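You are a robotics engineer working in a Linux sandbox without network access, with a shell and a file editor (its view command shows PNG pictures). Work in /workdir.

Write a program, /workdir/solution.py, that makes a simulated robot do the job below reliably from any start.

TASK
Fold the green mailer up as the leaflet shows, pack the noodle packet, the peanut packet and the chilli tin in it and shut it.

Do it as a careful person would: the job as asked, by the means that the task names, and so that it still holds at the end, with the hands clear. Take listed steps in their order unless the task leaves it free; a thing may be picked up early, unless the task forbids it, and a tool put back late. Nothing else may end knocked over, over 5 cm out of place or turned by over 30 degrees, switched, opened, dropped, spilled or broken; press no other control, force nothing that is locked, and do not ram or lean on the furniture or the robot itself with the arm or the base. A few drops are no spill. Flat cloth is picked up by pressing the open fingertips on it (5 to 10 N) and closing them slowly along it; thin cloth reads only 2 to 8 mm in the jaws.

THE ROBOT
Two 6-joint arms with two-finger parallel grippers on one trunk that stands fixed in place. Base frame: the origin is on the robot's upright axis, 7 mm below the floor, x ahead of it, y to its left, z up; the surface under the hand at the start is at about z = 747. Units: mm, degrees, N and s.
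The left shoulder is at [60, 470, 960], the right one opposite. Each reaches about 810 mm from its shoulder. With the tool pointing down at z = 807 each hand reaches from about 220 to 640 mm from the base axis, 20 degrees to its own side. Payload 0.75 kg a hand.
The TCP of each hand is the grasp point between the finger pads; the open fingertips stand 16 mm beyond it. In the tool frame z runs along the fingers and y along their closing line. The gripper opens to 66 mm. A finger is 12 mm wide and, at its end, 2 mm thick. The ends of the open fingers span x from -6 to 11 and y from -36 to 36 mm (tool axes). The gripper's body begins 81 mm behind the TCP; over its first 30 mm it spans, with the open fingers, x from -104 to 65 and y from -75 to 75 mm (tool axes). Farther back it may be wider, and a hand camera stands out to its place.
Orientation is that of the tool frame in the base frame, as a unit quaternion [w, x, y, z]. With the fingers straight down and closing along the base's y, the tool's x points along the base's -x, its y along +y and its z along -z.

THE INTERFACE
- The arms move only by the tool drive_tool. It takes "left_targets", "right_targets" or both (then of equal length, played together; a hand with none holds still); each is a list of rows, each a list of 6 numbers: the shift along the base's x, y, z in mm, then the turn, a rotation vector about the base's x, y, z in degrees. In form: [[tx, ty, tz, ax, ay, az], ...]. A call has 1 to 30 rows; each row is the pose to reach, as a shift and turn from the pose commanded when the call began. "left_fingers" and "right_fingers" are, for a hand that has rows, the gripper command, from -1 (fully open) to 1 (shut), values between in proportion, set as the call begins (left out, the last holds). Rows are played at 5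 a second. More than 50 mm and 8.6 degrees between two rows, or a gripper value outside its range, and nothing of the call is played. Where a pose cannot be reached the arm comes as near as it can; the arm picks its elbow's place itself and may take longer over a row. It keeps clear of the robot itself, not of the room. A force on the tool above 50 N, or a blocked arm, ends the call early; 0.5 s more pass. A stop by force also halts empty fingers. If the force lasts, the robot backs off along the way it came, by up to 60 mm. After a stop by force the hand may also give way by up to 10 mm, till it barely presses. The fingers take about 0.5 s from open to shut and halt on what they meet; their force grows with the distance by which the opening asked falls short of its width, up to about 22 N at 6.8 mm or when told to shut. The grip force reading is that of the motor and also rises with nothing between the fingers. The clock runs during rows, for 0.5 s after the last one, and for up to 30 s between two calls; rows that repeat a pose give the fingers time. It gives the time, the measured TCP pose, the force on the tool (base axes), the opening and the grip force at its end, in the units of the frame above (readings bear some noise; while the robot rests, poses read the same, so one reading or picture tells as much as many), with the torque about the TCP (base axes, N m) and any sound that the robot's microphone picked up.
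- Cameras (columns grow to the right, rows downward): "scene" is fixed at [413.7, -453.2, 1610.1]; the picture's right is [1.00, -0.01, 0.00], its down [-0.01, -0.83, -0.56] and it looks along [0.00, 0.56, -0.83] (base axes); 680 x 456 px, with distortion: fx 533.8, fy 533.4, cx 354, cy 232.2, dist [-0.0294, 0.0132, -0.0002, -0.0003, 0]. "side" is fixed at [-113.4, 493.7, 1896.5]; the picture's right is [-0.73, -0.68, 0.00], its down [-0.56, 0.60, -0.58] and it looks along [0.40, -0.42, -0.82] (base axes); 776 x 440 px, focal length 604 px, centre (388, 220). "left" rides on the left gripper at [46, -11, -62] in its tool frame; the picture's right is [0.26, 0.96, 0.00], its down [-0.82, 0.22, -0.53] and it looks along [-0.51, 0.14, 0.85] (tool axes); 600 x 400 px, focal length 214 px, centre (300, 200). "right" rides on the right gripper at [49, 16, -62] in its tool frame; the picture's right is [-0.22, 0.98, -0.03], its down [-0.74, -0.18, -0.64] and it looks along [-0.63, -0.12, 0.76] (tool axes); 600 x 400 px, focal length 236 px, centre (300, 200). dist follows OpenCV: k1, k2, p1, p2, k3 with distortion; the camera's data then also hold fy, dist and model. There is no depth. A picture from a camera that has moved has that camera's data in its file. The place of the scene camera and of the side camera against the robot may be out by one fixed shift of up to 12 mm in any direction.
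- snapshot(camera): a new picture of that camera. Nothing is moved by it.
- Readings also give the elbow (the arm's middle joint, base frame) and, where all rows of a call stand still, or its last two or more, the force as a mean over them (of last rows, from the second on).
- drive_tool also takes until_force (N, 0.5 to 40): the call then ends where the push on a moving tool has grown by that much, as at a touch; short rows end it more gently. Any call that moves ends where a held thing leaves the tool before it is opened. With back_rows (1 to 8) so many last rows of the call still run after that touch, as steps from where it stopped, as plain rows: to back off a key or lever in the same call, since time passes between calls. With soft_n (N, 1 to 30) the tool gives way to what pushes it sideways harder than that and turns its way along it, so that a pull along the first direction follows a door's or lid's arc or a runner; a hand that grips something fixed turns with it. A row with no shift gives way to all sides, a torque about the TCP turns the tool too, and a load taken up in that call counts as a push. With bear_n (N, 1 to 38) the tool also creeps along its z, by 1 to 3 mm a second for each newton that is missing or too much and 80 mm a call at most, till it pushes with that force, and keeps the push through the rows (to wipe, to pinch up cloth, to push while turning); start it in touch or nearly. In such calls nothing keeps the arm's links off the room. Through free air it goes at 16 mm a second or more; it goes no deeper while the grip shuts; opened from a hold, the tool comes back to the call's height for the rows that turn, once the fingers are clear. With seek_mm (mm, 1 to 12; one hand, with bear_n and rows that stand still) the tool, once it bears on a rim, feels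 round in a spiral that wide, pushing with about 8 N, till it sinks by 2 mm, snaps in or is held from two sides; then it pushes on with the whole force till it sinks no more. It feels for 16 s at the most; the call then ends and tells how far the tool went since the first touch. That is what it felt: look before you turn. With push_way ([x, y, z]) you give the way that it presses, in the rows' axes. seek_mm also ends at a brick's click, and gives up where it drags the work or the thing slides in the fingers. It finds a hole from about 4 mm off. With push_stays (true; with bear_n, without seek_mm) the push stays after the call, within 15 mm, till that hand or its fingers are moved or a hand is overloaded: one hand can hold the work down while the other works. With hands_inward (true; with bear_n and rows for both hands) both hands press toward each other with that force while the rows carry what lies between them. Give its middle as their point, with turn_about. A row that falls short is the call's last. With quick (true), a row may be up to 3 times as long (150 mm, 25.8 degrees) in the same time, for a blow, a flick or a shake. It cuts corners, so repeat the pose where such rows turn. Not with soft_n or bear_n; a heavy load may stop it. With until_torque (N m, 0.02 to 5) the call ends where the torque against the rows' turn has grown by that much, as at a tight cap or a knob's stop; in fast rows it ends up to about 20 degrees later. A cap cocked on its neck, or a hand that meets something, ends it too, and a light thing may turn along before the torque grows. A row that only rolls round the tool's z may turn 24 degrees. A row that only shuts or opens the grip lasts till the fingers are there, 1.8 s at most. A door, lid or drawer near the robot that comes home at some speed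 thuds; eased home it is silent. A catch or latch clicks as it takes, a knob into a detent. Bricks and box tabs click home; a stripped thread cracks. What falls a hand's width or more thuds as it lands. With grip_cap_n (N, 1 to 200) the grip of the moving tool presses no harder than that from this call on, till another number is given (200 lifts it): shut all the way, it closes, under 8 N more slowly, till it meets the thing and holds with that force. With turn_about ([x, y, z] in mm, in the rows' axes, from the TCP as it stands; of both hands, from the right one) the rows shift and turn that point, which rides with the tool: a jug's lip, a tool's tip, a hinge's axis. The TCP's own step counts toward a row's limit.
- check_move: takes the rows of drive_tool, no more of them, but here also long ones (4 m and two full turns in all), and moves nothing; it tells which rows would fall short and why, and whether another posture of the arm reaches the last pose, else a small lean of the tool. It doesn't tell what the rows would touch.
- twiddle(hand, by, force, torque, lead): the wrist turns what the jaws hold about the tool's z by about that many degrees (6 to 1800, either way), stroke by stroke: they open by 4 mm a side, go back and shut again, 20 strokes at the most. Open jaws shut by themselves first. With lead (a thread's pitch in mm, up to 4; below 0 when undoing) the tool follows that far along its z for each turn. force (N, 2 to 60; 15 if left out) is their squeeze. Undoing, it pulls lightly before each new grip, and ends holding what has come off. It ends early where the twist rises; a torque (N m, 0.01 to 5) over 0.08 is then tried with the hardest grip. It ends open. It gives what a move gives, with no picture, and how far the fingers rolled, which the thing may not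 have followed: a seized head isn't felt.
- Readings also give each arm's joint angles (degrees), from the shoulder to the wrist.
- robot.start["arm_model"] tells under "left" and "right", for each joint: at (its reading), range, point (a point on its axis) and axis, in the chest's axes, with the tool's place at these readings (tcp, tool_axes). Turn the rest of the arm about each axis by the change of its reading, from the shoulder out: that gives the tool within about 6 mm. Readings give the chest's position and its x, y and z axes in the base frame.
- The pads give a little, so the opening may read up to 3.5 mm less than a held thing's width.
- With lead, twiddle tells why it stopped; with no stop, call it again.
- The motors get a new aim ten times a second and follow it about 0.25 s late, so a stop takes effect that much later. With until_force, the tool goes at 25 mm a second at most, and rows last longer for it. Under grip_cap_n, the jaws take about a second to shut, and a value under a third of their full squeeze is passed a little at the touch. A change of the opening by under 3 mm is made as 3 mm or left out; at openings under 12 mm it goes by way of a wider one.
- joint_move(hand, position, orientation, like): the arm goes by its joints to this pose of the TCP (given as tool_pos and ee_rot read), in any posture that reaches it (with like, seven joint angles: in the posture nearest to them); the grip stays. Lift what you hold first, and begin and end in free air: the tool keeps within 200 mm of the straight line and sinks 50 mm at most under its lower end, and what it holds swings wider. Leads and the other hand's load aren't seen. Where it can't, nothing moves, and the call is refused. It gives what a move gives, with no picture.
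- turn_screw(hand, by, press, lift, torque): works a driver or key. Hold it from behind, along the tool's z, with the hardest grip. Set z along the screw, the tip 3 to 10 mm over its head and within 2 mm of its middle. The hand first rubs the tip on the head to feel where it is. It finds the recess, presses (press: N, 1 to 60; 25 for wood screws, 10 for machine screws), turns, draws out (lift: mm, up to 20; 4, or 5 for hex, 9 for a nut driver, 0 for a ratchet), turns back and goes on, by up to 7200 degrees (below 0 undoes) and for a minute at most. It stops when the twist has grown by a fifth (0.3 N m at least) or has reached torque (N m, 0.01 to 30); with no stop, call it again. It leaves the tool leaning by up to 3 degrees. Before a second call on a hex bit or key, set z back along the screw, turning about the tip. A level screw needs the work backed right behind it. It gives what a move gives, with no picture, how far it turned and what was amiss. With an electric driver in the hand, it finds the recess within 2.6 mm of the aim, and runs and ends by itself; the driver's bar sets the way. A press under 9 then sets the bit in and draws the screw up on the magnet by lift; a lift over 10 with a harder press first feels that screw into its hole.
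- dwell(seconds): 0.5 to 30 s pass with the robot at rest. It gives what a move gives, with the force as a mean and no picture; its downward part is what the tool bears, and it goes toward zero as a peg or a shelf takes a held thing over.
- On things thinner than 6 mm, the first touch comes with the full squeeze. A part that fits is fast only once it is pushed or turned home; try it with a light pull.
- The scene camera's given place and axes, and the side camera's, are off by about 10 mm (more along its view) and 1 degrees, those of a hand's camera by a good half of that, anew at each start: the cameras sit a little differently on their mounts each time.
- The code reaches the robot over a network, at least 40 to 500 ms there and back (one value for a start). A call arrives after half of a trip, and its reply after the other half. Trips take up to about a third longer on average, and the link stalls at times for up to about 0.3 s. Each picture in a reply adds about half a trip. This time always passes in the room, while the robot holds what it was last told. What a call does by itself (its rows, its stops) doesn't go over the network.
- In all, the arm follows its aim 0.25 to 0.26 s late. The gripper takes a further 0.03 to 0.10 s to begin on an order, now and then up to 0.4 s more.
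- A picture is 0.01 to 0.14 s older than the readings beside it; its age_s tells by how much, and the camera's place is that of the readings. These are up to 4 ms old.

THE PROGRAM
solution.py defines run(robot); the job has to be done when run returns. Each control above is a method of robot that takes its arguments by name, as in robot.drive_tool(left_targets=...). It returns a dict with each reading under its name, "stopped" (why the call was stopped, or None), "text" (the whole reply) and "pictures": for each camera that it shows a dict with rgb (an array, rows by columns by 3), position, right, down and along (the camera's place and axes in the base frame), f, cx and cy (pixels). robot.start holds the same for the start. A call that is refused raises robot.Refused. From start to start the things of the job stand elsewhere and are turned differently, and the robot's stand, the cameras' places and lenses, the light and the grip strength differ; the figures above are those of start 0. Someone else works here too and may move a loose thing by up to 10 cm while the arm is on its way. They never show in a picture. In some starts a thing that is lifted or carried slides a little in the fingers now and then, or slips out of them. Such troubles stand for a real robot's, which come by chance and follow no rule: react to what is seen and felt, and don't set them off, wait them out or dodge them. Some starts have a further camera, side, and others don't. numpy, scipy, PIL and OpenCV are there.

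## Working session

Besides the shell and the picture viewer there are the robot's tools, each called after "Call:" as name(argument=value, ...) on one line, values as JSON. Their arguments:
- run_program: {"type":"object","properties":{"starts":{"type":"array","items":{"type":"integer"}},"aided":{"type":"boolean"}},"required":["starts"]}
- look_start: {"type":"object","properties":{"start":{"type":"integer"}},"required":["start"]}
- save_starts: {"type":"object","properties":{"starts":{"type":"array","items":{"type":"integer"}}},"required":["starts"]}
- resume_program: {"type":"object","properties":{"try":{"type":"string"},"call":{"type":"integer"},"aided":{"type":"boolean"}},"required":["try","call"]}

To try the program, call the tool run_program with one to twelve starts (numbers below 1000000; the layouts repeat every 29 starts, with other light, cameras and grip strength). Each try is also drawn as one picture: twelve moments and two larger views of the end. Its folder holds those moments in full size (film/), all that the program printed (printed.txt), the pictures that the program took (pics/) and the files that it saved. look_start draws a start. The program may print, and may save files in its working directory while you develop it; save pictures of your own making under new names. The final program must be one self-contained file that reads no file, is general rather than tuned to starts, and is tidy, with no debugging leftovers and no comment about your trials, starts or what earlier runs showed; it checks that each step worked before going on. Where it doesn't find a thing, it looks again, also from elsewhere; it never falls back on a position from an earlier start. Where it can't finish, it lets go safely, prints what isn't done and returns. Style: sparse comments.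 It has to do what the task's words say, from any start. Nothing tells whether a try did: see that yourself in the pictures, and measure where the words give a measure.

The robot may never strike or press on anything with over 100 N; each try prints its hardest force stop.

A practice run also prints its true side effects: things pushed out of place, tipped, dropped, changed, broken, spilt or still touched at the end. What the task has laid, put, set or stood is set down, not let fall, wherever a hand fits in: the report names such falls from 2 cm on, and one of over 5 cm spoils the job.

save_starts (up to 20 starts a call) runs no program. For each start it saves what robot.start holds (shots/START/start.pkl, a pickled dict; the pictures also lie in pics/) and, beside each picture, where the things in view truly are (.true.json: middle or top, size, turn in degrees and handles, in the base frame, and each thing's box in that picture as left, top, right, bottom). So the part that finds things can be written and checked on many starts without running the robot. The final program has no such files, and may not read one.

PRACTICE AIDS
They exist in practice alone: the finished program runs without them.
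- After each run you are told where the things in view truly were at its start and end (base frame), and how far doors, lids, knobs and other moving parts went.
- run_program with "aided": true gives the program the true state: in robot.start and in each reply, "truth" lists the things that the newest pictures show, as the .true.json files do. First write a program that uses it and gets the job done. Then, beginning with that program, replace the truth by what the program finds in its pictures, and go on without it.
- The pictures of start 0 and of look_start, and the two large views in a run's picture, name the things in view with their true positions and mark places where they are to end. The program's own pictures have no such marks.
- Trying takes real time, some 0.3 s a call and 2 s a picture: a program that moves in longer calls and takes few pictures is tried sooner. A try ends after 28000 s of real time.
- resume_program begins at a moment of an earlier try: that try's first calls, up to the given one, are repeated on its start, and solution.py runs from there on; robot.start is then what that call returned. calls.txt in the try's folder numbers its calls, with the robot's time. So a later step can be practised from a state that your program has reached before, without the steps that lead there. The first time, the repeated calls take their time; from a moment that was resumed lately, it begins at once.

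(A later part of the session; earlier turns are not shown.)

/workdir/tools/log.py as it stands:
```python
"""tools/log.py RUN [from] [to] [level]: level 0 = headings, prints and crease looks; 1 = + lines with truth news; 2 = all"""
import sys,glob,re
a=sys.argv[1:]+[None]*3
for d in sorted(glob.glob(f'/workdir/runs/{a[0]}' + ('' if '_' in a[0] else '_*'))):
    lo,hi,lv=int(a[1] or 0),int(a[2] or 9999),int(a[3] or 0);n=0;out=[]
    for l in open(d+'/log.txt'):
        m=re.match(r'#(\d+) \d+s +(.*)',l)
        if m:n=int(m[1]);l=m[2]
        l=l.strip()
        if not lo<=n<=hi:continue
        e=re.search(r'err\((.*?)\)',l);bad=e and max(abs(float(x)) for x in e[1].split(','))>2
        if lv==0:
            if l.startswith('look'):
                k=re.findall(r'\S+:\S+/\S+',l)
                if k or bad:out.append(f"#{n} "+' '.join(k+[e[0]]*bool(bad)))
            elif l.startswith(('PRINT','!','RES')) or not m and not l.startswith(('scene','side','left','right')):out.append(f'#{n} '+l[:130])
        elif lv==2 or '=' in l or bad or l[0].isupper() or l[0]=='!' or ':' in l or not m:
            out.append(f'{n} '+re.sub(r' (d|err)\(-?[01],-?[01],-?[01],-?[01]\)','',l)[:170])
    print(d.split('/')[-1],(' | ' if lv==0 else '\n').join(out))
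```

```bash
cd /workdir; cat src/6_job.py
```

```text
# ---------------------------------------------------------------- the job

ROOM = 14


def apart(a, b):
    return norm((a - b) * [1, 1, 0, 2.5])


def placed(points, places):
    return points @ rot(Z, -places[..., 3]) + places[..., None, :3]


def sketches(tasks):
    """For each hand and its moves: the hand, a few poses and the jaws' opening."""
    return [(side, key_poses(moves), 54 if moves[0].width is None else moves[0].width) for side, moves in tasks]


class Job(Cell):
    """One hand always holds the mailer while the other folds."""

    holder = None
    force = 0
    push = np.zeros(6)
    keep_clear = []

    def act(self, side, move):
        """Plays one move, while a hand that presses the blank down leans against its push."""
        arm, other = self.arms[side], self.arms[OTHER[side]]
        poses, hold = [arm.aim()], other.aim()
        for pose in move.poses:
            pose = self.mailer.to_base(pose)
            poses += between(poses[-1], pose, min(move.step, 12 / max(0.1, unit(poses[-1].p - pose.p)[2])), 7)
        paths = {side: arm.follow(poses[1:])}
        if self.holder == other.side and other.width > 25:
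            shares = [(-0.5 * pose.push[:3] * [1, 1, 0], pose.p - hold.p) for pose in poses[1:]]
            paths[other.side] = [(other.q_aim, self.push + np.r_[f, np.cross(lever, f) * Z]) for f, lever in shares]
        self.play(paths, {} if move.width is None else {side: move.width}, move.cap)
        if not move.least <= arm.width <= move.most:
            raise Stuck("the fingers lost their hold")
        if norm(arm.pose().p - poses[-1].p) > move.slack:
            raise Stuck(f"the {side} hand was held off its way")

    def give_way(self, side, points, sizes=0):
        """Parks an idle arm that is near the points."""
        middles, radii = self.arms[side].balls(self.arms[side].q)
        if self.holder != side and (np.min(norm(points[..., None, :] - middles) - radii, -1) - sizes).min() < 12:
            self.park(side)

    def approach(self, side, moves, later=()):
        """Goes to where the moves begin, with the wrist in the posture that suits them and what comes later."""
        arm = self.arms[side]
        (_, room), (q, ahead) = (arm.ease(*self.mailer.to_base(key_poses(k))[:2]) for k in (moves, [*moves, *later]))
        q = q[np.argmax(np.minimum(room, 12) + np.minimum(ahead, 22) / 2 - norm(q[:, 0] - arm.q) / 100)]
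        self.give_way(OTHER[side], *arm.balls(q))
        self.travel(side, q[0])

    def perform(self, side, moves, later=()):
        self.approach(side, moves, later)
        if not self.holder or not self.arms[self.holder].push.any():
            self.renew_hold()
            self.look()
        self.play_all(side, moves)

    def renew_hold(self):
        if self.holder:
            self.bear(self.holder, self.force)
            self.push = self.arms[self.holder].push

    def grip(self, side):
        """Where a hand is on the mailer, turned as it was told to."""
        return self.mailer.from_base(Pose(self.arms[side].pose().p, self.arms[side].aim().R))

    def shift(self, side, ways, width=None, down=0):
        """Moves a hand from where it is, without turning it."""
        p, R, _ = self.grip(side)
        self.act(side, Move([touch(p + way, R, 0, -k * Z) for way, k in zip(ways, np.resize(down, len(ways)))], width))

    def bear(self, side, force):
        """Presses a hand down in stages and short of the force stop, which counts the joints' friction in."""
        arm, now = self.arms[side], -self.arms[side].push[2]
        goal = min(force * 0.8 ** arm.overloads, now + 15, max(10, now + 39 - arm.felt))
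        self.shift(side, np.zeros((4, 3)), down=np.linspace(now, goal, 5)[1:])
        if now + 15 == goal < force:
            self.bear(side, force)

    def let_go(self, side):
        self.bear(side, 0)
        self.arms[side].overloads = 0
        if self.arms[side].pinches():
            self.act(side, release(side, self.grip(side)))
        else:
            self.shift(side, [16 * (Z - self.grip(side).R[:, 2])])
        if self.holder == side:
            self.holder = None

    def hold(self, side, moves, force):
        """Takes hold of the mailer, and only then frees the other hand."""
        def miss():
            return norm((self.grip(side).p - moves[-1].poses[-1].p) * [1, 1, 2])

        if moves and (self.holder != side or miss() > 10):
            if self.holder == side:
                self.let_go(side)
            self.perform(side, moves, [Move(tip_up(side, moves[-1].poses[-1]))] * (moves[-1].width == 0))
        elif self.holder == side and self.force == force:
            return
        self.bear(side, force)
        if self.holder == OTHER[side]:
            self.let_go(self.holder)
        self.holder, self.force, self.push = side, force, self.arms[side].push
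        self.look()
        if moves and miss() > (14 if force > 1 else 25):
            raise Stuck(f"the {side} hand has no good hold")

    def strain(self, places, side, keys, width):
        """By place of the mailer, how much a hand lacks of room to its limits, to things and to the table's edge."""
        arm = self.arms[side]
        wrists = [arm.wrist()] if norm(keys.p - self.grip(side).p).min() < 20 else [0, 1]
        q, room = arm.ease(placed(keys.p, places), rot(Z, places[..., 3:]) @ keys.R)
        middles, radii = arm.balls(q[0], width)
        distances = [block.distance(middles) for block in self.blocks.values()]
        distances.append(PLATFORM.distance(arm.balls(q[0] - arm.offset, width)[0]))  # as the robot itself reckons
        gaps = [room.take(wrists, 0).max(0)] + [(distance - radii).min((-1, -2)) for distance in distances]
        over = np.where(middles[..., 2] < self.mailer["z"] + 10, self.overhang(middles), 0).max((-1, -2))
        return np.sum(np.clip([*(ROOM - np.array(gaps)), over], 0, None) ** 4, 0)

    def card_edges(self, places):
        return placed(self.mailer.local().cloud()[-len(EDGE_POINT) // 2::2], places)

    def card_gap(self, places):
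        edges, board = self.card_edges(places), self.blocks["board"]
        return np.min([block.distance(edges) for block in (*self.blocks.values(), board._replace(half=board.half + 25 * Z))], (0, -1))

    def hardship(self, places, tasks):
        lacks = [self.overhang(placed(PANELS["base"].outline, places)).max(-1), 2 * (9 - self.card_gap(places))]
        lacks += [2 * (74 - norm(self.card_edges(places)[..., :2] - p).min(-1)) for p in self.keep_clear]
        return np.sqrt(np.sum(np.clip(lacks, 0, None) ** 4, 0) + sum(self.strain(places, *task) for task in tasks)) / 10

    def least_hardship(self, tasks):
        return self.hardship(self.best_place(tasks), tasks)

    def way(self, places, bulges, count):
        """Places along bent ways from where the mailer is."""
        now, share = self.mailer.state[:4], np.linspace(0, 1, count)[:, None]
        return now + share * (places - now)[..., None, :] + 4 * share * (1 - share) * bulges[..., None, :]

    def toil(self, places, bulges):
        """What the ways cost the hand that carries the mailer, and what they cost in shoving things aside."""
        now, (p, R, _), way = self.mailer.state[:4], self.grip(self.holder), self.way(places, bulges, 11)
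        points = (placed(p[None], way[..., ::2, :])[..., 0, :] - now[:3]) @ rot(Z, now[3])
        strain = self.strain(now, self.holder, Pose(points, rot(Z, way[..., ::2, 3] - now[3]) @ R), 9)
        shove = (min(5, self.card_gap(now)) - self.card_gap(way[..., 1:-1, :]).min(-1)).clip(0)
        return np.array([np.sqrt(strain) / 25 + apart(bulges, 0) / 100, shove + (shove / 4) ** 4])

    def detour(self, place):
        """How to bend the way to a place; a long one needs a wide berth, since the mailer swings in the fingers."""
        def cost(bulges):
            lack = (berth - self.card_gap(self.way(place, bulges, len(berth)))).clip(0)
            return self.toil(place, bulges).sum(0) + np.mean(lack ** 2, -1) / 40

        berth = np.array([min(36, apart(place, self.mailer.state[:4]) * k * (1 - k)) for k in np.linspace(0, 1, 15)])
        return breed(cost, np.zeros(4), [50, 50, 0, 18], self.rng)

    def best_place(self, tasks, later=()):
        """The place for the mailer that leaves the hands most room and that it can be taken to."""
        now, straight, spread = self.mailer.state[:4], np.zeros(4), [80, 80, 0, 30]

        def cost(places, weights=(1, 0)):
            total = self.hardship(places, tasks) + apart(places, now) / 150
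            if self.pinched():
                p, R, _ = self.grip(self.holder)
                total += np.sqrt(self.strain(places, self.holder, Pose(np.array([p, p - 45 * R[:, 2]]), np.array([R, R])), 9)) / 25
                total += weights @ self.toil(places, straight)
            return total + sum(np.minimum(self.strain(places, *task) ** 0.25, 30) for task in later) / 6

        place = breed(cost, now, spread, self.rng)
        if self.pinched() and self.toil(place, straight)[1] > 5 < self.toil(place, self.detour(place))[1]:
            return breed(lambda places: cost(places, (1, 1)), now, spread, self.rng)
        return place

    def pushes(self):
        """Ways of a fingertip against the free edges that lie on the table, and where they take the mailer."""
        local = self.mailer.local()
        (R, t), card = local.frames(), local.cloud()
        points, tree = turned(R[EDGE_PANEL], EDGE_POINT) + t[EDGE_PANEL], cKDTree(card * [1, 1, 0.3])
        free = (points[:, 2] < 1) & (tree.query(points + 16 * EDGE_OUT)[0] > 14)
        for along in (-16, 16):
            free &= tree.query(points + along * EDGE_ALONG - 3 * EDGE_OUT)[0] < 6.5
        points, inward = points[free][::2], -EDGE_OUT[free][::2]
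        middle = card.mean(0) * [1, 1, 0]
        spin = np.cross(points - middle, inward) / np.mean(norm(card[card[:, 2] < 1] - middle) ** 2)
        pace = 4 / norm(inward + np.cross(spin, points - middle))[:, None]
        places = [np.tile(self.mailer.state[:4], (len(points), 1))]
        for _ in range(30):
            shift = turned(rot(Z, places[-1][:, 3]), inward - np.cross(spin, middle))
            places.append(places[-1] + np.c_[shift, np.degrees(spin[:, 2])] * pace)
        return points, inward, np.stack(places, 1)

    def nudge(self, place):
        """Pushes the mailer toward a place with the shut fingertips; False if no push brings it nearer."""
        points, inward, places = self.pushes()
        gaps = self.card_gap(places)
        cost = apart(places, place) + 3 * np.maximum.accumulate((np.minimum(gaps[:, :1], 6) - gaps).clip(0), 1)
        gauges = {side: self.gauge(side) for side in SIGN}
        for i, k in zip(*np.unravel_index(np.argsort(cost, None), cost.shape)):
            if cost[i, k] > cost[i, 0] * 0.95 - 1:
                return False
            stage, gap, up = np.array([(0, 15, 70), (0, 15, 0), *[(n, 4, 0) for n in (*range(0, k, 4), k, k)],
                                       (k, 15, 3), (k, 15, 70)]).T
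            turns = rot(Z, places[i, stage, 3])
            way = turned(turns, points[i] - np.outer(gap, inward[i]) + np.outer(up, Z)) + places[i, stage, :3]
            for side in sorted(SIGN, key=lambda s: -SIGN[s] * (points[i, 1] - 60)):
                outward = atan2(*(way[0] - self.arms[side].chain.shoulder)[1::-1]) - self.mailer["yaw"]
                R = np.array([turns @ ori(outward, *angles) for angles in product((0, -20, 20, 36, -36), (0, 90, -90))])
                q, room = self.arms[side].ease(way, R)
                for wrist, n in np.argwhere(room > 6):
                    if any(map(self.arms[side].digs, q[wrist, n, 1:], unit(np.diff(way[1:-3], axis=0)))):
                        continue
                    gap = gauges[side](q[wrist, n], 0)[1]
                    if gap[:3, :, 2].min() > 10 and gap[..., 3].min() > ROOM and gap[..., 4:].min() > 4 and self.overhang(way).max() < 0:
                        if gap[..., 1].min() < 100 or self.arms[OTHER[side]].pose().p[2] < place[2] + 150:
                            self.park(OTHER[side])
                        self.travel(side, q[wrist, n, 0])
                        forces = (1.5 * turns @ inward[i] - 3.5 * Z) * (up == 0)[:, None]
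                        poses = [self.mailer.from_base(touch(*pose, 0, f)) for *pose, f in zip(way, R[n], forces)]
                        with suppress(Stuck):
                            self.act(side, Move(poses[:1] * 3 + poses, 0, step=18))
                            self.mailer.state[:4] = places[i, k]
                            return True
                        self.shift(side, [60 * Z])
                        self.look()
                        return False

    def carry(self, place, sides):
        """Slides the mailer to a place by the wall that a hand pinches; the other hand may ride along."""
        now, bulge = self.mailer.state[:4], self.detour(place)
        way = np.array([now, *self.way(place, bulge, int(apart(place, now) / 14 + apart(bulge, 0) / 7) + 2) + [0, 0, 4, 0], place])
        grips = {side: touch(*self.grip(side)[:2], 0, -Z) for side in sides}
        paths = {side: self.arms[side].follow([Mailer(k).to_base(grip) for k in way]) for side, grip in grips.items()}
        if len(sides) == 1:
            self.give_way(OTHER[self.holder], placed(self.mailer.local().cloud(), way))
            self.give_way(OTHER[self.holder], *self.arms[self.holder].balls(np.array(paths[self.holder])[:, 0]))
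        self.play(paths)
        self.mailer.state[:4] = place
        self.renew_hold()

    def pinched(self):
        return self.holder and self.arms[self.holder].pinches()

    def handles(self):
        """The hands and moves by which the mailer can be pinched as it is now."""
        mailer, lean = self.mailer, self.mailer["back"] + 0.4 * self.mailer["lid"]
        if mailer["back"] < 8 and mailer["right wing"] > 14:
            yield "right", pinch_wing(mailer["right wing"])
        for side in ("right", "left"):
            if mailer["back"] > 34 and mailer["lid"] < 20:
                yield side, pinch_wall(side) if mailer[side + " top"] > 70 else pinch_lid(side, lean, mailer[side + " wing"])

    def make_room(self, *tasks, later=(), both=False):
        """Moves the mailer to where the hands can do the tasks, and if possible the later ones too."""
        tasks, later, now = sketches(tasks), sketches(later), self.mailer.state[:4]
        if self.hardship(now, tasks) < 4:
            return
        for side, moves in self.handles():
            if not self.pinched() and self.strain(now, side, key_poses(moves), 44) < 12 ** 4:
                if self.hardship(now, tasks) < self.least_hardship(tasks) + 3:
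                    return
                self.hold(side, moves, 1)
        place = self.best_place(tasks, later)
        for count in range(0, 12, 3 if self.pinched() else 1):
            if self.hardship(now, tasks) < self.hardship(place, tasks) + 3 + count or apart(now, place) < 5 + count:
                return
            if self.pinched():
                self.carry(place, SIGN if both else [self.holder])
            else:
                if self.holder:
                    self.let_go(self.holder)
                if not self.nudge(place):
                    return
            self.look()

    def back_off(self, side):
        """Frees a hand after a mishap, and renews the other's hold."""
        width = self.arms[side].width
        with suppress(Stuck):
            self.shift(side, [0 * Z, -45 * self.grip(side).R[:, 2] + 10 * Z], width + 30 if width > 0.5 else None)
        if self.holder == side:
            self.holder = None
        with suppress(Stuck):
            self.renew_hold()

    def clear_hands(self):
        for side in sorted(SIGN, key=lambda s: s == self.holder):
            with suppress(Stuck):
                if self.arms[side].pose().p[2] < self.mailer["z"] + 150:
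                    self.let_go(side)
            with suppress(Stuck):
                self.park(side)

    def review(self, side, *creases):
        """Looks at the creases with one hand drawn back or, if that is not enough, with both out of the way."""
        try:
            self.step_back(side)
            self.look(*creases)
        except Stuck:
            self.clear_hands()
            self.step_back(OTHER[side])
            self.look(*creases)

    def crease(self, fold, later=()):
        """Repeats a fold till its crease stays folded."""
        def strain(hold):
            return max(self.strain(mailer.state[:4], *sketches([hold.task(mailer)])[0]), (ROOM - 4) ** 4)

        mailer, (name, side, moves, hold, expected, enough, spares, effects) = self.mailer, fold
        for attempt in range(9):
            mailer.misses, most = attempt, max(mailer[name], expected) + 8
            try:
                if self.holder != hold.side and hold.moves(mailer)[-1].width == 0:
                    self.make_room(hold.task(mailer))
                    self.hold(*hold.task(mailer), hold.force)
                for _ in range(2 if spares else 1):
                    self.make_room((side, moves(mailer)), hold.task(mailer), later=later)
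                    hold = min([fold.hold, *spares], key=strain)
                self.hold(*hold.task(mailer), hold.force)
                self.perform(side, moves(mailer))
                for key, angle in [(name, expected), *effects]:
                    mailer[key] = angle
            except Stuck as mishap:
                print(f"folding the {name}: {mishap}")
                self.back_off(side)
            self.review(side, name)
            mailer[name] = min(mailer[name], most)
            if (mailer[name] - enough) * np.sign(expected - enough) >= -0.04 * min(attempt, 4) * enough:
                return
        raise Stuck(f"the {name} does not stay folded")

    def creases(self, folds, ahead=()):
        for i, fold in enumerate(folds):
            mailer, later = Mailer(self.mailer.state), []
            for before, coming in zip([*folds, *ahead][i:i + 3], [*folds, *ahead][i + 1:]):
                mailer[before.name] = before.expected
                later += coming.tasks(mailer)
            self.crease(fold, later)

    def play_all(self, side, moves):
        for move in moves:
            self.act(side, move)

    def scoop(self, side, later):
        """Gets a finger under a flat side while the holding hand tips the mailer."""
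        beside, under = under_side(side)
        self.perform(side, [beside], later)
        tipped = tip_up(self.holder, self.grip(self.holder))
        self.act(self.holder, Move(tipped))
        try:
            self.act(side, under)
        finally:
            self.act(self.holder, Move(tipped[::-1]))
            self.renew_hold()
        self.mailer[side + " outer"] = 28
        self.look(side + " outer")
        if self.mailer[side + " outer"] < 12:
            raise Stuck("the side does not lie on the finger")

    def roll_side(self, side):
        """Rolls a side wall over the ears and pinches it shut."""
        mailer, other = self.mailer, OTHER[side]
        bent = mailer[side + " top"] + mailer[side + " inner"] > 50
        lift = raise_bent_side(side) if bent else under_side(side) + raise_side(side)
        finish = finish_roll(side) + seat_tabs(side)
        if side == "left" and (self.holder != other or self.grip(other).p[0] < 5.5 or abs(mailer.rise() - 85.5) > 4):
            if self.holder == other:
                self.let_go(other)
            mailer["back"] = 81
            self.look()
        if side == "left" or self.holder != other:
            hold = HOLD_EAR if side == "left" else HOLD_LEFT
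            self.hold(*hold.task(mailer), hold.force)
        tipping = (other, [Move(tip_up(other, self.grip(other)), 9)])
        ahead = finish
        if self.least_hardship(sketches([(side, lift + finish), tipping])) > 10:
            # The mailer can come nearer to this arm only once the side is off the table.
            ahead = [Move([Pose(pose.p + 90 * SIGN[side] * V, pose.R) for pose in move.poses]) for move in finish]
        self.make_room((side, lift + ahead), tipping)
        if bent:
            self.perform(side, lift, ahead)
        else:
            self.scoop(side, lift + ahead)
            self.play_all(side, raise_side(side))
        mailer.fold(side, {"outer": 90, "top": 67, "inner": 12, "back ear": 90, "front ear": 90})
        self.make_room((side, finish), (other, [Move([self.grip(other)], 9)]), both=True)
        self.play_all(side, finish_roll(side))
        for _ in range(7):
            if self.arms[side].width > 10:
                self.play_all(side, squeeze_side(side))
        if self.arms[side].width > 12:
            raise Stuck("the wall does not close")
        mailer.fold(side, {"top": 81, "inner": 99})
        mailer["back"] = mailer["front"] = 86 if side == "left" else 89

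    def seat(self, side):
        for grip, down in ((None, 10), (None, 16), (14, 18), (14, 20), (10, 20), (10, 22), (8, 22), (8, 22)):
            if self.clicks < 2:
                self.play_all(side, seat_tabs(side, grip, down))
        self.bear(side, 0)
        self.shift(side, [0 * Z] * 2, 26)
        self.look()
        self.play_all(side, press_top(side))
        if self.clicks < 2:
            raise Stuck("the tabs did not click")
        self.play_all(side, regrip(side))

    def lock(self, side):
        self.clicks = 0
        for _ in range(4):
            try:
                if side == FLAT_WING.side and FLAT_WING.enough < self.mailer[FLAT_WING.name] < 40:
                    self.crease(FLAT_WING)
                self.roll_side(side)
                self.seat(side)
                self.hold(side, None, 12)
            except Stuck as mishap:
                print(f"locking the {side} side: {mishap}")
                self.back_off(side)
            if self.clicks >= 2:
                return
            self.mailer.fold(side, {part: 0.61 * max(0, self.mailer[f"{side} {part}"] - 15) for part in ("outer", "top", "inner")})
            self.clear_hands()
            self.review(side, side + " outer", side + " top", side + " inner", side + " wing")
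        raise Stuck(f"the {side} side does not lock")

    def best_grasp(self, good, block):
        """The grasp with room for arm and fingers that leans most nearly as the hand will in the mailer."""
        arm, gauge, berth = self.arms["left"], self.gauge("left"), BERTHS[good.name]
        ease, last = np.array([9, 20, 7, 9, 2.5]), arm.postures(*self.mailer.to_base(berth)[:2])

        def grasp(turn, lean, tilt, along, across):
            frame = block.R @ rot(Z, turn)
            offset = np.stack([along, across, np.abs(tilt) / 6 - 2], -1)
            return Pose(block.middle + turned(frame, offset), frame @ rot(X, tilt) @ ori(0, lean, 0))

        def cost(x):
            p, R, _ = pose = grasp(*x.T)
            q, room = arm.ease(np.stack([p, p + 75 * Z, poised(pose)], 1), np.stack([R] * 3, 1))
            lack = np.c_[10 - room.max(0), 6 - gauge(q[0], 2 * block.half[1] + 14)[1][..., 1:].min((1, 2))]
            off = np.c_[((x[:, 0] + 90) % 180 - 90) * (good is not TIN), x[:, 1:] - level[1:]]
            swing = norm(q[room.argmax(0), range(len(x)), :1] - last).min(1)
            return norm(lack.clip(0) / 2.5) ** 2 + norm(off / ease) ** 2 + swing / 150

        level = np.array([0, -np.degrees(np.arcsin(berth.R[2, 0])), 0, 0, 0])
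        spread = np.r_[60, ease[1:]] if good is TIN else ease
        found = np.array([breed(cost, level + [turn, 0, 0, 0, 0], spread, self.rng) for turn in (0, 180)])
        return grasp(*found[cost(found).argmin()])

    def fetch(self, good):
        """Takes a good, after a last look from just above it, and sets it down in the mailer."""
        arm, planned = self.arms["left"], self.blocks.pop(good.name)
        grasp, width = self.best_grasp(good, planned), 2 * planned.half[1]
        self.approach("left", pick_up(self.mailer.from_base(grasp), width))
        self.spot(self.view("left"), good, planned.middle, norm(planned.half) + 16, 0.42)
        seen = self.blocks.pop(good.name, None)
        if not seen or norm(seen.middle - planned.middle) > 14 or abs(seen.R[:, 0] @ planned.R[:, 1]) > sin(9):
            raise Stuck("it is no longer where it was")
        grasp = Pose(grasp.p + seen.middle - planned.middle, grasp.R)
        self.play_all("left", pick_up(self.mailer.from_base(grasp), width))
        held, arm.carried = arm.width, np.array([(TIP[0] + k * (planned.half[0] - 20), 0, TIP[2], 26) for k in (-1, 1)])
        try:
            self.perform("left", set_down(BERTHS[good.name], held))
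        except Stuck:
            if abs(arm.width - held) < 4:
                put_back = set_down(self.mailer.from_base(grasp), held)
                self.approach("left", put_back)
                self.play_all("left", put_back)
            raise
        finally:
            arm.carried = arm.carried[:0]

    def stow(self, goods):
        """Gets the first of the goods into the mailer, also after it was moved or has slipped."""
        good = goods[0]
        for attempt in range(6):
            self.shift("left", [0 * Z], 66)
            self.seek([good], goods)
            self.look()
            if attempt and self.mailer.holds(self.blocks[good.name].middle):
                return self.blocks.pop(good.name)
            try:
                return self.fetch(good)
            except Stuck as mishap:
                print(f"packing the {good.name}: {mishap}")
                self.shift("left", [0 * Z, 0 * Z, 60 * Z], max(self.arms["left"].width + 10, 30))
        raise Stuck(f"the {good.name} does not get into the mailer")

    def pack(self):
        self.keep_clear = [self.blocks[good.name].middle[:2] for good in GOODS]
        with suppress(Stuck):
            self.make_room(*[("left", set_down(berth)) for berth in BERTHS.values()], HOLD_RIGHT.task(self.mailer))
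        self.keep_clear = []
        self.let_go("right")
        self.park("right")
        for k in range(len(GOODS)):
            self.stow(GOODS[k:])

    def tucked_in(self):
        lid, tuck = self.mailer["lid"], self.mailer["tuck"]
        return lid > 72 or self.mailer.local().holds(on_tuck(lid, tuck, [-6, 0, 45])[0])

    def shut(self):
        """Shuts the lid and holds it while its creases settle, till it is felt to be level and seen to stay down."""
        mailer = self.mailer
        for _ in range(4):
            level = False
            for _ in range(2):
                if not self.tucked_in() and (mailer["lid"] > 13 or mailer["tuck"] < 45):
                    self.crease(FLAPS[1]._replace(hold=HOLD_RIM if mailer["lid"] > 20 else HOLD_LEFT))
            try:
                self.make_room(("right", shut_lid(0, 59)), HOLD_RIM.task(mailer))
                self.hold(*HOLD_RIM.task(mailer), HOLD_RIM.force)
                self.perform("right", shut_lid(mailer["lid"], mailer["tuck"]) * (not self.tucked_in()) + press_lid())
                self.take(self.robot.dwell(seconds=30))
                level = abs(self.grip("right").p[2] - WALL) < 7
                mailer["lid"] = mailer["tuck"] = 90
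                self.let_go("left")
                self.shift("right", [10 * Z, 100 * Z])
            except Stuck as mishap:
                print(f"shutting the lid: {mishap}")
                self.back_off("right")
            self.review("right", "lid", "tuck")
            if level and mailer["lid"] > 72:
                return
        raise Stuck("the lid does not stay shut")

    def steps(self):
        return [("finding the things", self.calibrate),
                ("raising the back wall", lambda: self.creases([PRISE, *WALLS[:2]], WALLS[2:] + EARS)),
                ("raising the front wall", lambda: self.creases(WALLS[2:], EARS)),
                ("folding the ears in", lambda: self.creases(EARS)),
                ("locking the left side", lambda: self.lock("left")),
                ("locking the right side", lambda: self.lock("right")),
                ("packing the goods", self.pack),
                ("folding the lid's flaps", lambda: self.creases(FLAPS)),
                ("shutting the lid", self.shut)]


def run(robot):
    job = Job(robot)
    steps = job.steps()
    try:
        while steps:
            steps[0][1]()
            steps.pop(0)
    except Stuck as reason:
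        print(f"Stopped: {reason}. Not done: {', '.join(name for name, _ in steps)}.")
    if job.mailer:
        job.clear_hands()
```

```bash
cd /workdir; python3 tools/log.py 170_start167 355 394 2 | cut -c1-220 | head -120
```

```text
170_start167 355 l(3,90,46) e(0,0,0) L(4,-4,-23) w8
358 look (357,-113,731,-10) err(2,-1,-1,-1) Router:24/15 back:86/89
359 r(4,-160,85) e(1,-1,1) L(-3,-2,3) w30 Router=55
360 r(8,-99,83) e(1,-2,-1) L(-2,-1,-3) w66 Router=90 Rtop=12 Rinner=10
361 r(11,-73,52) e(4,-4,-0) L(3,9,-11) w66 Rtop=65 Rinner=13
362 r(10,-71,46) e(3,0,3) L(-7,-8,2) w63 Rtop=82
363 r(11,-72,41) e(4,0,4) L(-1,2,1) w53 Rtop=99 Rinner=11
364 !  stopped in row 3 (right hand): the held thing left the tool; the commanded pose is now the measured one Rinner=30
365 r(5,-76,30) e(2,0,-1) L(-17,-25,22) w42 Rinner=36
366 r(2,-80,25) e(0,0,-2) L(-11,-16,15) w30 Rinner=54
367 r(2,-82,25) e(1,2,1) L(-4,-5,6) w23 M=361,-108,732,-9,0 Rbe=90 Rfe=90 Rinner=62
368 r(-2,-83,23) e(1,7,3) L(-2,-5,5) w24
369 r(-1,-89,23) e(2,1,3) L(0,0,-2) w8 Rtop=69 Rinner=111
370 r(-1,-88,22) e(2,2,2) L(6,7,-12) w10
371 ! click, click  Rtop=81 Rinner=100
371 r(-1,-90,20) e(2,1,0) L(-1,0,-6) w9
372 r(-1,-90,21) e(0,0,1) L(0,0,3) w9
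373 r(0,-91,19) e(1,-1,-1) L(-1,-1,0) w26
373 PRINT locking the right side: the mailer does not look as it should
377 r(-19,-84,69) e(0,1,-1) L(-2,-2,9) w56
378 l(2,91,45) e(0,0,0) L(2,-2,-21) w8 F30
378 STEP 6 packing the goods
378 PLACE (378,-66,731,-25)
381 go3 r(37,-325,229) e(0,0,0) L(-1,-1,1) w56
383 l(5,89,44) e(0,0,-1) L(-3,2,-17) w8 M=383,-65,732,-24,0
384 l(5,89,44) e(0,0,-0) L(-5,2,-22) w8
386 look (381,-68,731,-24) d(2,-2,0,1) err(3,-1,0,1)
387 r(116,-357,228) e(0,0,-2) L(0,0,2) w56
388 r(116,-357,259) e(0,0,-1) L(-1,-1,2) w56
389 go1 r(117,-356,228) e(1,-1,-1) L(1,1,-0) w56
390 !  stopped in row 2 (left hand): the force on the tool passed its limit at 51 N (the readings are from after the stop); the commanded pose is now the measured one M=383,-
390 l(2,95,36) e(0,0,0) L(0,0,0) w48
390 PRINT STUCK step 6: stopped in row 2 (left hand): the force on the tool passed its limit at 51 N (the readings are from after the stop); the commanded pose is now the mea
391 l(1,94,36) e(-1,-1,0) L(5,-2,-4) w22 M=386,-67,732,-23,0
392 l(-44,122,104) e(-2,-1,-2) L(6,-2,-1) w28
393 go1 l(-245,447,229) e(1,0,0) L(1,0,-1) w28
393 PRINT marks 0:0 1:46 2:126 3:164 4:282 5:325 6:378 sim 794 real 1273
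```

```bash
cd /workdir; cat src/5_cell.py
```

```text
# ---------------------------------------------------------------- looking and getting about

PARKED = {side: np.array([340, 440 * s, 960]) for side, s in SIGN.items()}


def key_poses(moves):
    """A few poses that stand for the moves, as arrays."""
    kept = moves[0].poses[:1]
    for move in moves:
        for pose in move.poses:
            if norm(pose.p - kept[-1].p) + 2 * norm(logm(pose.R.T @ kept[-1].R)) > (4 if pose is move.poses[-1] else 24):
                kept += between(kept[-1], pose, 60, 16)
    return Pose(np.array([pose.p for pose in kept]), np.array([pose.R for pose in kept]))


class Cell(Body):
    """The robot with what it has seen on the table."""

    def __init__(self, robot):
        super().__init__(robot)
        self.cameras = {name: Camera(self.arms.get(name)) for name in robot.start["pictures"]}
        self.first = {name: View(self.cameras[name], data) for name, data in robot.start["pictures"].items()}
        self.fixed = [name for name in self.cameras if name not in self.arms]
        self.mailer = None
        self.table = None
        self.blocks = {"platform": PLATFORM, "mast": MAST}
        self.sightings = {}
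        self.margin = 45
        self.rng = np.random.default_rng(0)

    def snapshot(self, name):
        return self.robot.snapshot(camera=name)["pictures"][name]

    def view(self, name):
        view = View(self.cameras[name], self.snapshot(name))
        for arm in self.arms.values():
            if arm.side != name:
                view.hide(*arm.balls(arm.q))
        return view

    def gauge(self, side):
        """A function of postures that gives the arm's balls and their gaps to table, other arm, card and things."""
        arm, other, card = self.arms[side], self.arms[OTHER[side]], self.mailer.cloud()
        raised, (others, sizes) = cKDTree(card[card[:, 2] > self.mailer["z"] + 6]), other.balls(other.q)

        def gaps(q, width=None):
            middles, radii = arm.balls(q, width)
            distances = [np.minimum(middles[..., 2] - self.mailer["z"] - CLUTTER, -SPACE.distance(middles)),
                         (cdist(middles.reshape(-1, 3), others) - sizes).min(1).reshape(middles.shape[:-1]),
                         raised.query(middles, distance_upper_bound=120)[0].clip(0, 120) - CARD]
            return middles, np.stack(distances + [b.distance(middles) for b in self.blocks.values()], -1) - radii[:, None]
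        return gaps

    def waypoint(self, arm, ends):
        """A random posture: one of the ends drawn back, or a scattered mix of both."""
        if self.rng.random() < 0.4:
            q = ends[self.rng.integers(2)]
            p, R, _ = arm.tip_at(q)
            away = self.rng.random(3) ** 2 @ [250 * Z, -120 * R[:, 2], 150 * SIGN[arm.side] * Y]
            q = min(arm.postures(p + away, R), key=lambda near: norm(near - q))
        else:
            shares = self.rng.uniform(-0.5, 1.5, 2).clip(0, 1).repeat(3)
            q = ends[0] + shares * (ends[1] - ends[0]) + self.rng.normal(size=6) * self.rng.uniform(3, 35)
        q = q.clip(arm.chain.low + 8, arm.chain.high - 8)
        x, y, z = arm.chain.fk(q)[0]
        return q if 120 < x < 720 and abs(y) < 580 and z < 1200 and q[2] < 160 else self.waypoint(arm, ends)

    def route(self, side, goal, direct=True):
        """Postures that lead to the goal clear of everything; near either end its own gaps are enough."""
        arm, gaps = self.arms[side], self.gauge(side)
        ends = [gaps(q) for q in (arm.q, goal)]

        def advance(a, b):
            q = np.linspace(a, b, int(np.abs(b - a) @ [0.5, 0.5, 0.4, 0.2, 0.2, 0.1]) + 3)
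            middles, gap = gaps(q)
            need = np.min([g - 4 + 0.2 * norm(middles - m)[..., None] for m, g in ends], 0)
            free = (gap >= np.minimum(need, self.margin)).all((1, 2))
            return b if free.all() else q[int(0.7 * free.argmin())]

        def shortened(path):
            if len(path) == 1:
                return []
            k = next(k for k in range(len(path) - 1, 0, -1) if k == 1 or advance(path[0], path[k]) is path[k])
            return [path[k]] + shortened(path[k:])

        if direct and advance(arm.q, goal) is goal:
            return [goal]
        trees, found = ([[arm.q]], [[goal]]), []
        for i in range(600):
            target, paths = self.waypoint(arm, (arm.q, goal)), {}
            for k in (i % 2, 1 - i % 2):
                paths[k] = min(trees[k], key=lambda path: norm(path[-1] - target))
                reached, target = target, advance(paths[k][-1], target)
                if norm(target - paths[k][-1]) > 3:
                    trees[k].append(paths[k] + [target])
            if reached is target:
                path = paths[0] + [target] + paths[1][::-1]
                found.append(shortened(path) if direct else path[1:2] + shortened(path[1:]))
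            if found and i > 40:
                return min(found, key=lambda path: np.sum(norm(np.diff([arm.q] + path, axis=0)) + 40))
        raise Stuck(f"the {side} arm has no free way")

    def travel(self, side, goal, tries=3):
        arm = self.arms[side]
        try:
            stops = self.route(side, goal, tries == 3)
            while stops:
                tips = arm.chain.fk(np.linspace(arm.q_aim, stops[0], 9))[0]
                if norm(tips - np.linspace(tips[0], tips[-1], 9)).max() > 130 or tips[:, 2].min() < tips[::8, 2].min() - 25:
                    stops.insert(0, (arm.q_aim + stops[0]) / 2)
                else:
                    self.swing(side, stops.pop(0))
        except Stuck:
            if tries == 1:
                raise
            self.travel(side, goal, tries - 1)

    def park(self, side):
        q = self.arms[side].postures(PARKED[side], ori(0, 0, 0))
        q = q[np.abs(q[:, 3]).argmin()]
        if norm(q - self.arms[side].q) > 5:
            self.travel(side, q)

    def viewpoints(self, side, target, heights, slant, aside=(14, 14), count=900):
        """Free postures in which a hand's camera has the target in the part of its picture beside the fingers."""
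        arm, view = self.arms[side], self.first[side]
        tip = arm.tip_at(view.q)
        at = target + np.c_[self.rng.uniform(-slant, slant, (count, 2)), np.ones(count)] * self.rng.uniform(*heights, (count, 1))
        along = unit(target - at)
        right = unit(np.cross(self.rng.normal(size=(count, 3)), along))
        R = np.stack([right, np.cross(along, right), along], 2) @ rot(X, -self.rng.uniform(*aside, count)) @ view.R.T @ tip.R
        q, room = arm.ease((at + R @ tip.R.T @ (tip.p - view.p))[:, None], R[:, None])
        q = q[(room > 12) & (R[:, 2, 2] < -0.35) & (np.abs(q[..., 0, 0]) < 95), 0]
        middles, gaps = self.gauge(side)(q)
        p, R = arm.chain.fk(q)[:2]
        lens = (p + R @ arm.lens)[:, None]
        behind_arm = np.sum(unit(middles[:, -9:] - lens) * unit(target - lens), 2).max(1) > cos(55)
        return q[(gaps.min((1, 2)) > self.margin) & ~behind_arm]

    def telling_postures(self, side, count):
        """The postures whose pictures of the blank tell most about an arm's joint offsets."""
        arm, view = self.arms[side], self.first[side]
        middle = self.mailer.to_base(touch((50, 20 * SIGN[side], 0), np.eye(3))).p
        postures = self.viewpoints(side, middle, (140, 300), 0.8)
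        p, R, points, axes = arm.chain.fk(postures + arm.offset)
        lens, own = (p + R @ arm.lens)[:, None], np.swapaxes(R, 1, 2)
        blank = np.broadcast_to(self.mailer.twists()[:4], (len(p), 4, 6))
        T = np.concatenate([twist(axes, points), slide(own), twist(own, lens), blank], 1)
        blur = (norm(lens - middle)[..., None] / 220) ** 1.5
        J = np.concatenate([T[..., :3] / 0.003, (T[..., 3:] + np.cross(T[..., :3], lens)) / blur], 2)
        gains, known, chosen = J @ np.swapaxes(J, 1, 2), np.diag(np.r_[view.camera.spread, 9, 9, 9, 2] ** -2.0), []
        for _ in range(min(count, len(p))):
            worth = np.linalg.slogdet(known + gains)[1]
            worth[chosen] = -np.inf
            chosen.append(worth.argmax())
            known = known + gains[chosen[-1]]
        return list(postures[chosen])

    def first_sight(self, views):
        """Finds the blank, the leaflet and the board, and corrects the cameras roughly."""
        fixed = [view for view in views if not view.camera.arm]
        self.mailer = find_blank(fixed, TABLE) or find_blank(views, TABLE) or self.mailer
        if not self.mailer:
            raise Stuck("the mailer is not in sight")
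        frames = self.mailer.frames()
        for view in views:
            def cover(offset):
                view.camera.fix[:6] = offset
                view.place()
                return view.cover(*frames)
            if view.camera.arm:
                cover(climb(cover, view.camera.fix[:6].copy(), [0, 0, 0, 4, 4, 4], 3))
        self.adjust(views, (20, 12, 8, 5, 3, 3))

    def adjust(self, views, reaches):
        spread = np.r_[30, 30, 8, 5, np.zeros(len(STATE) - 4)]
        agree = fit(views, self.mailer, spread, reaches, self.cameras.values())[0]
        wide = [view for view in views if view.p[2] > self.mailer["z"] + 300]
        for name, find in (("leaflet", find_leaflet), ("board", find_board)):
            block = find(wide, self.mailer["z"] - CARD / 2)
            if block:
                self.blocks[name] = block
        return agree

    def calibrate(self):
        """Learns the errors of arms and cameras from pictures of the flat blank."""
        views = list(self.first.values())
        for attempt in range(3):
            if attempt:
                self.step_back("right")
                views = [self.view(name) for name in self.cameras]
            self.first_sight(views)
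            self.park("left")
            for side in ("right", "left"):
                arm, postures = self.arms[side], self.telling_postures(side, 8)
                while postures:
                    postures.sort(key=lambda q: norm(q - arm.q))
                    self.travel(side, postures.pop(0))
                    views.append(self.view(side))
                self.park(side)
            same, changed = np.sum([self.view(name).agreement(*self.mailer.frames()) for name in self.fixed], 0)
            if changed < 0.06 * same + 10:
                break
        if np.median(self.adjust(views, (30, 20, 12, 8, 5, 3, 3))) < 60 or not {"leaflet", "board"} <= set(self.blocks):
            raise Stuck("the cameras do not show the table well enough")
        self.seek(GOODS, GOODS)
        self.survey()

    def survey(self):
        """Notes how near the table surely comes, from the board on it and the blank, which may jut over its edge."""
        board, y = self.blocks["board"], np.arange(-900, 901, 30)
        corners = oblong(*2 * board.half[:2]) @ board.R[:2, :2].T + board.middle[:2]
        lying = np.vstack([self.mailer.cloud()[:, :2] + (30, 0), corners - (10, 0)])
        self.table = y, (lying[:, :1] + 0.1 * np.abs(lying[:, 1:] - y)).min(0)
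        self.margin = 22

    def overhang(self, points):
        return np.interp(points[..., 1], *self.table) - points[..., 0]

    def step_back(self, side):
        """Takes a hand to where it sees the mailer well and hides little of it."""
        arm, middle = self.arms[side], self.mailer.state[:3] + 50 * Z
        postures = self.viewpoints(side, middle, (220, 320), 1.1)
        balls, cost = arm.balls(postures)[0] - middle, norm(postures - arm.q)
        for name in self.fixed:
            cost += 2 * (220 - norm(np.cross(balls, unit(self.first[name].p - middle))).min(1)).clip(0)
        self.travel(side, postures[cost.argmin()]) if len(postures) else self.park(side)

    def look(self, *creases, again=True):
        """Finds the mailer again, and measures the named creases and the walls that still spring."""
        high = [side for side, arm in self.arms.items() if arm.pose().p[2] > self.mailer["z"] + 150]
        views = [self.view(name) for name in self.fixed + high]
        seen, share, doubt = locate(views, self.mailer, creases)
        if doubt > 1 or share < 0.75:
            views += [self.view(side) for side in SIGN if side not in high]
            seen, share, _ = locate(views, self.mailer, creases)
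        for enough in (0.72, 0.62, 0.55):
            if share < enough:
                seen, share = max((seen, share), locate(views, self.mailer, creases, self.rng)[:2], key=lambda k: k[1])
        parked = [side for side, arm in self.arms.items() if norm(arm.pose().p - PARKED[side]) < 40]
        if share < 0.6 and parked and again:
            for side in parked:
                self.step_back(side)
            return self.look(*creases, again=False)
        if share < 0.5:
            raise Stuck("the mailer does not look as it should")
        self.mailer.state[:] = seen.state

    def spot(self, view, good, middle, reach, least):
        """Looks for a good on table, board and the mailer's floor; where it was before, half the likeness will do."""
        grid = np.insert(level_grid(middle[:2] - reach, middle[:2] + reach, 2), 2, self.mailer["z"] - CARD / 2, 2)
        grid[..., 2] += THICK + BOARD * (self.blocks["board"].distance(grid) < 0) + CARD * self.mailer.holds(grid)
        block, score = find_good(view, good, grid, 2)
        before = self.sightings.get(good.name)
        if score > (least / 2 if before and norm(before.middle - block.middle) < 6 else least):
            self.blocks[good.name] = self.sightings[good.name] = block

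    def seek(self, needed, goods):
        """Looks for the goods with the left hand's camera, from above the board and on toward the mailer."""
        for good in goods:
            self.blocks.pop(good.name, None)
        board = self.blocks["board"]
        ends = board.half[:2].max() * board.R[:, board.half[:2].argmax()] / 2
        targets = [board.middle + k for k in (0, ends, -ends, (self.mailer.state[:3] - board.middle) / 2)]
        targets = [self.sightings.get(goods[0].name, board).middle, *targets, self.mailer.state[:3]]
        for (slant, least), target in product(((0.45, 0.8), (0.9, 0.6), (0.45, 0.36)), targets):
            postures = self.viewpoints("left", target, (210, 290), slant, (0, 18))[:25]
            if len(postures):
                self.travel("left", postures[norm(postures - self.arms["left"].q).argmin()])
                view = self.view("left")
                for good in goods:
                    self.spot(view, good, target, 280, least if good in needed and good.name not in self.blocks else 0.8)
            if all(good.name in self.blocks for good in needed):
                return
        raise Stuck(f"the {next(good.name for good in needed if good.name not in self.blocks)} is not in sight")
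```

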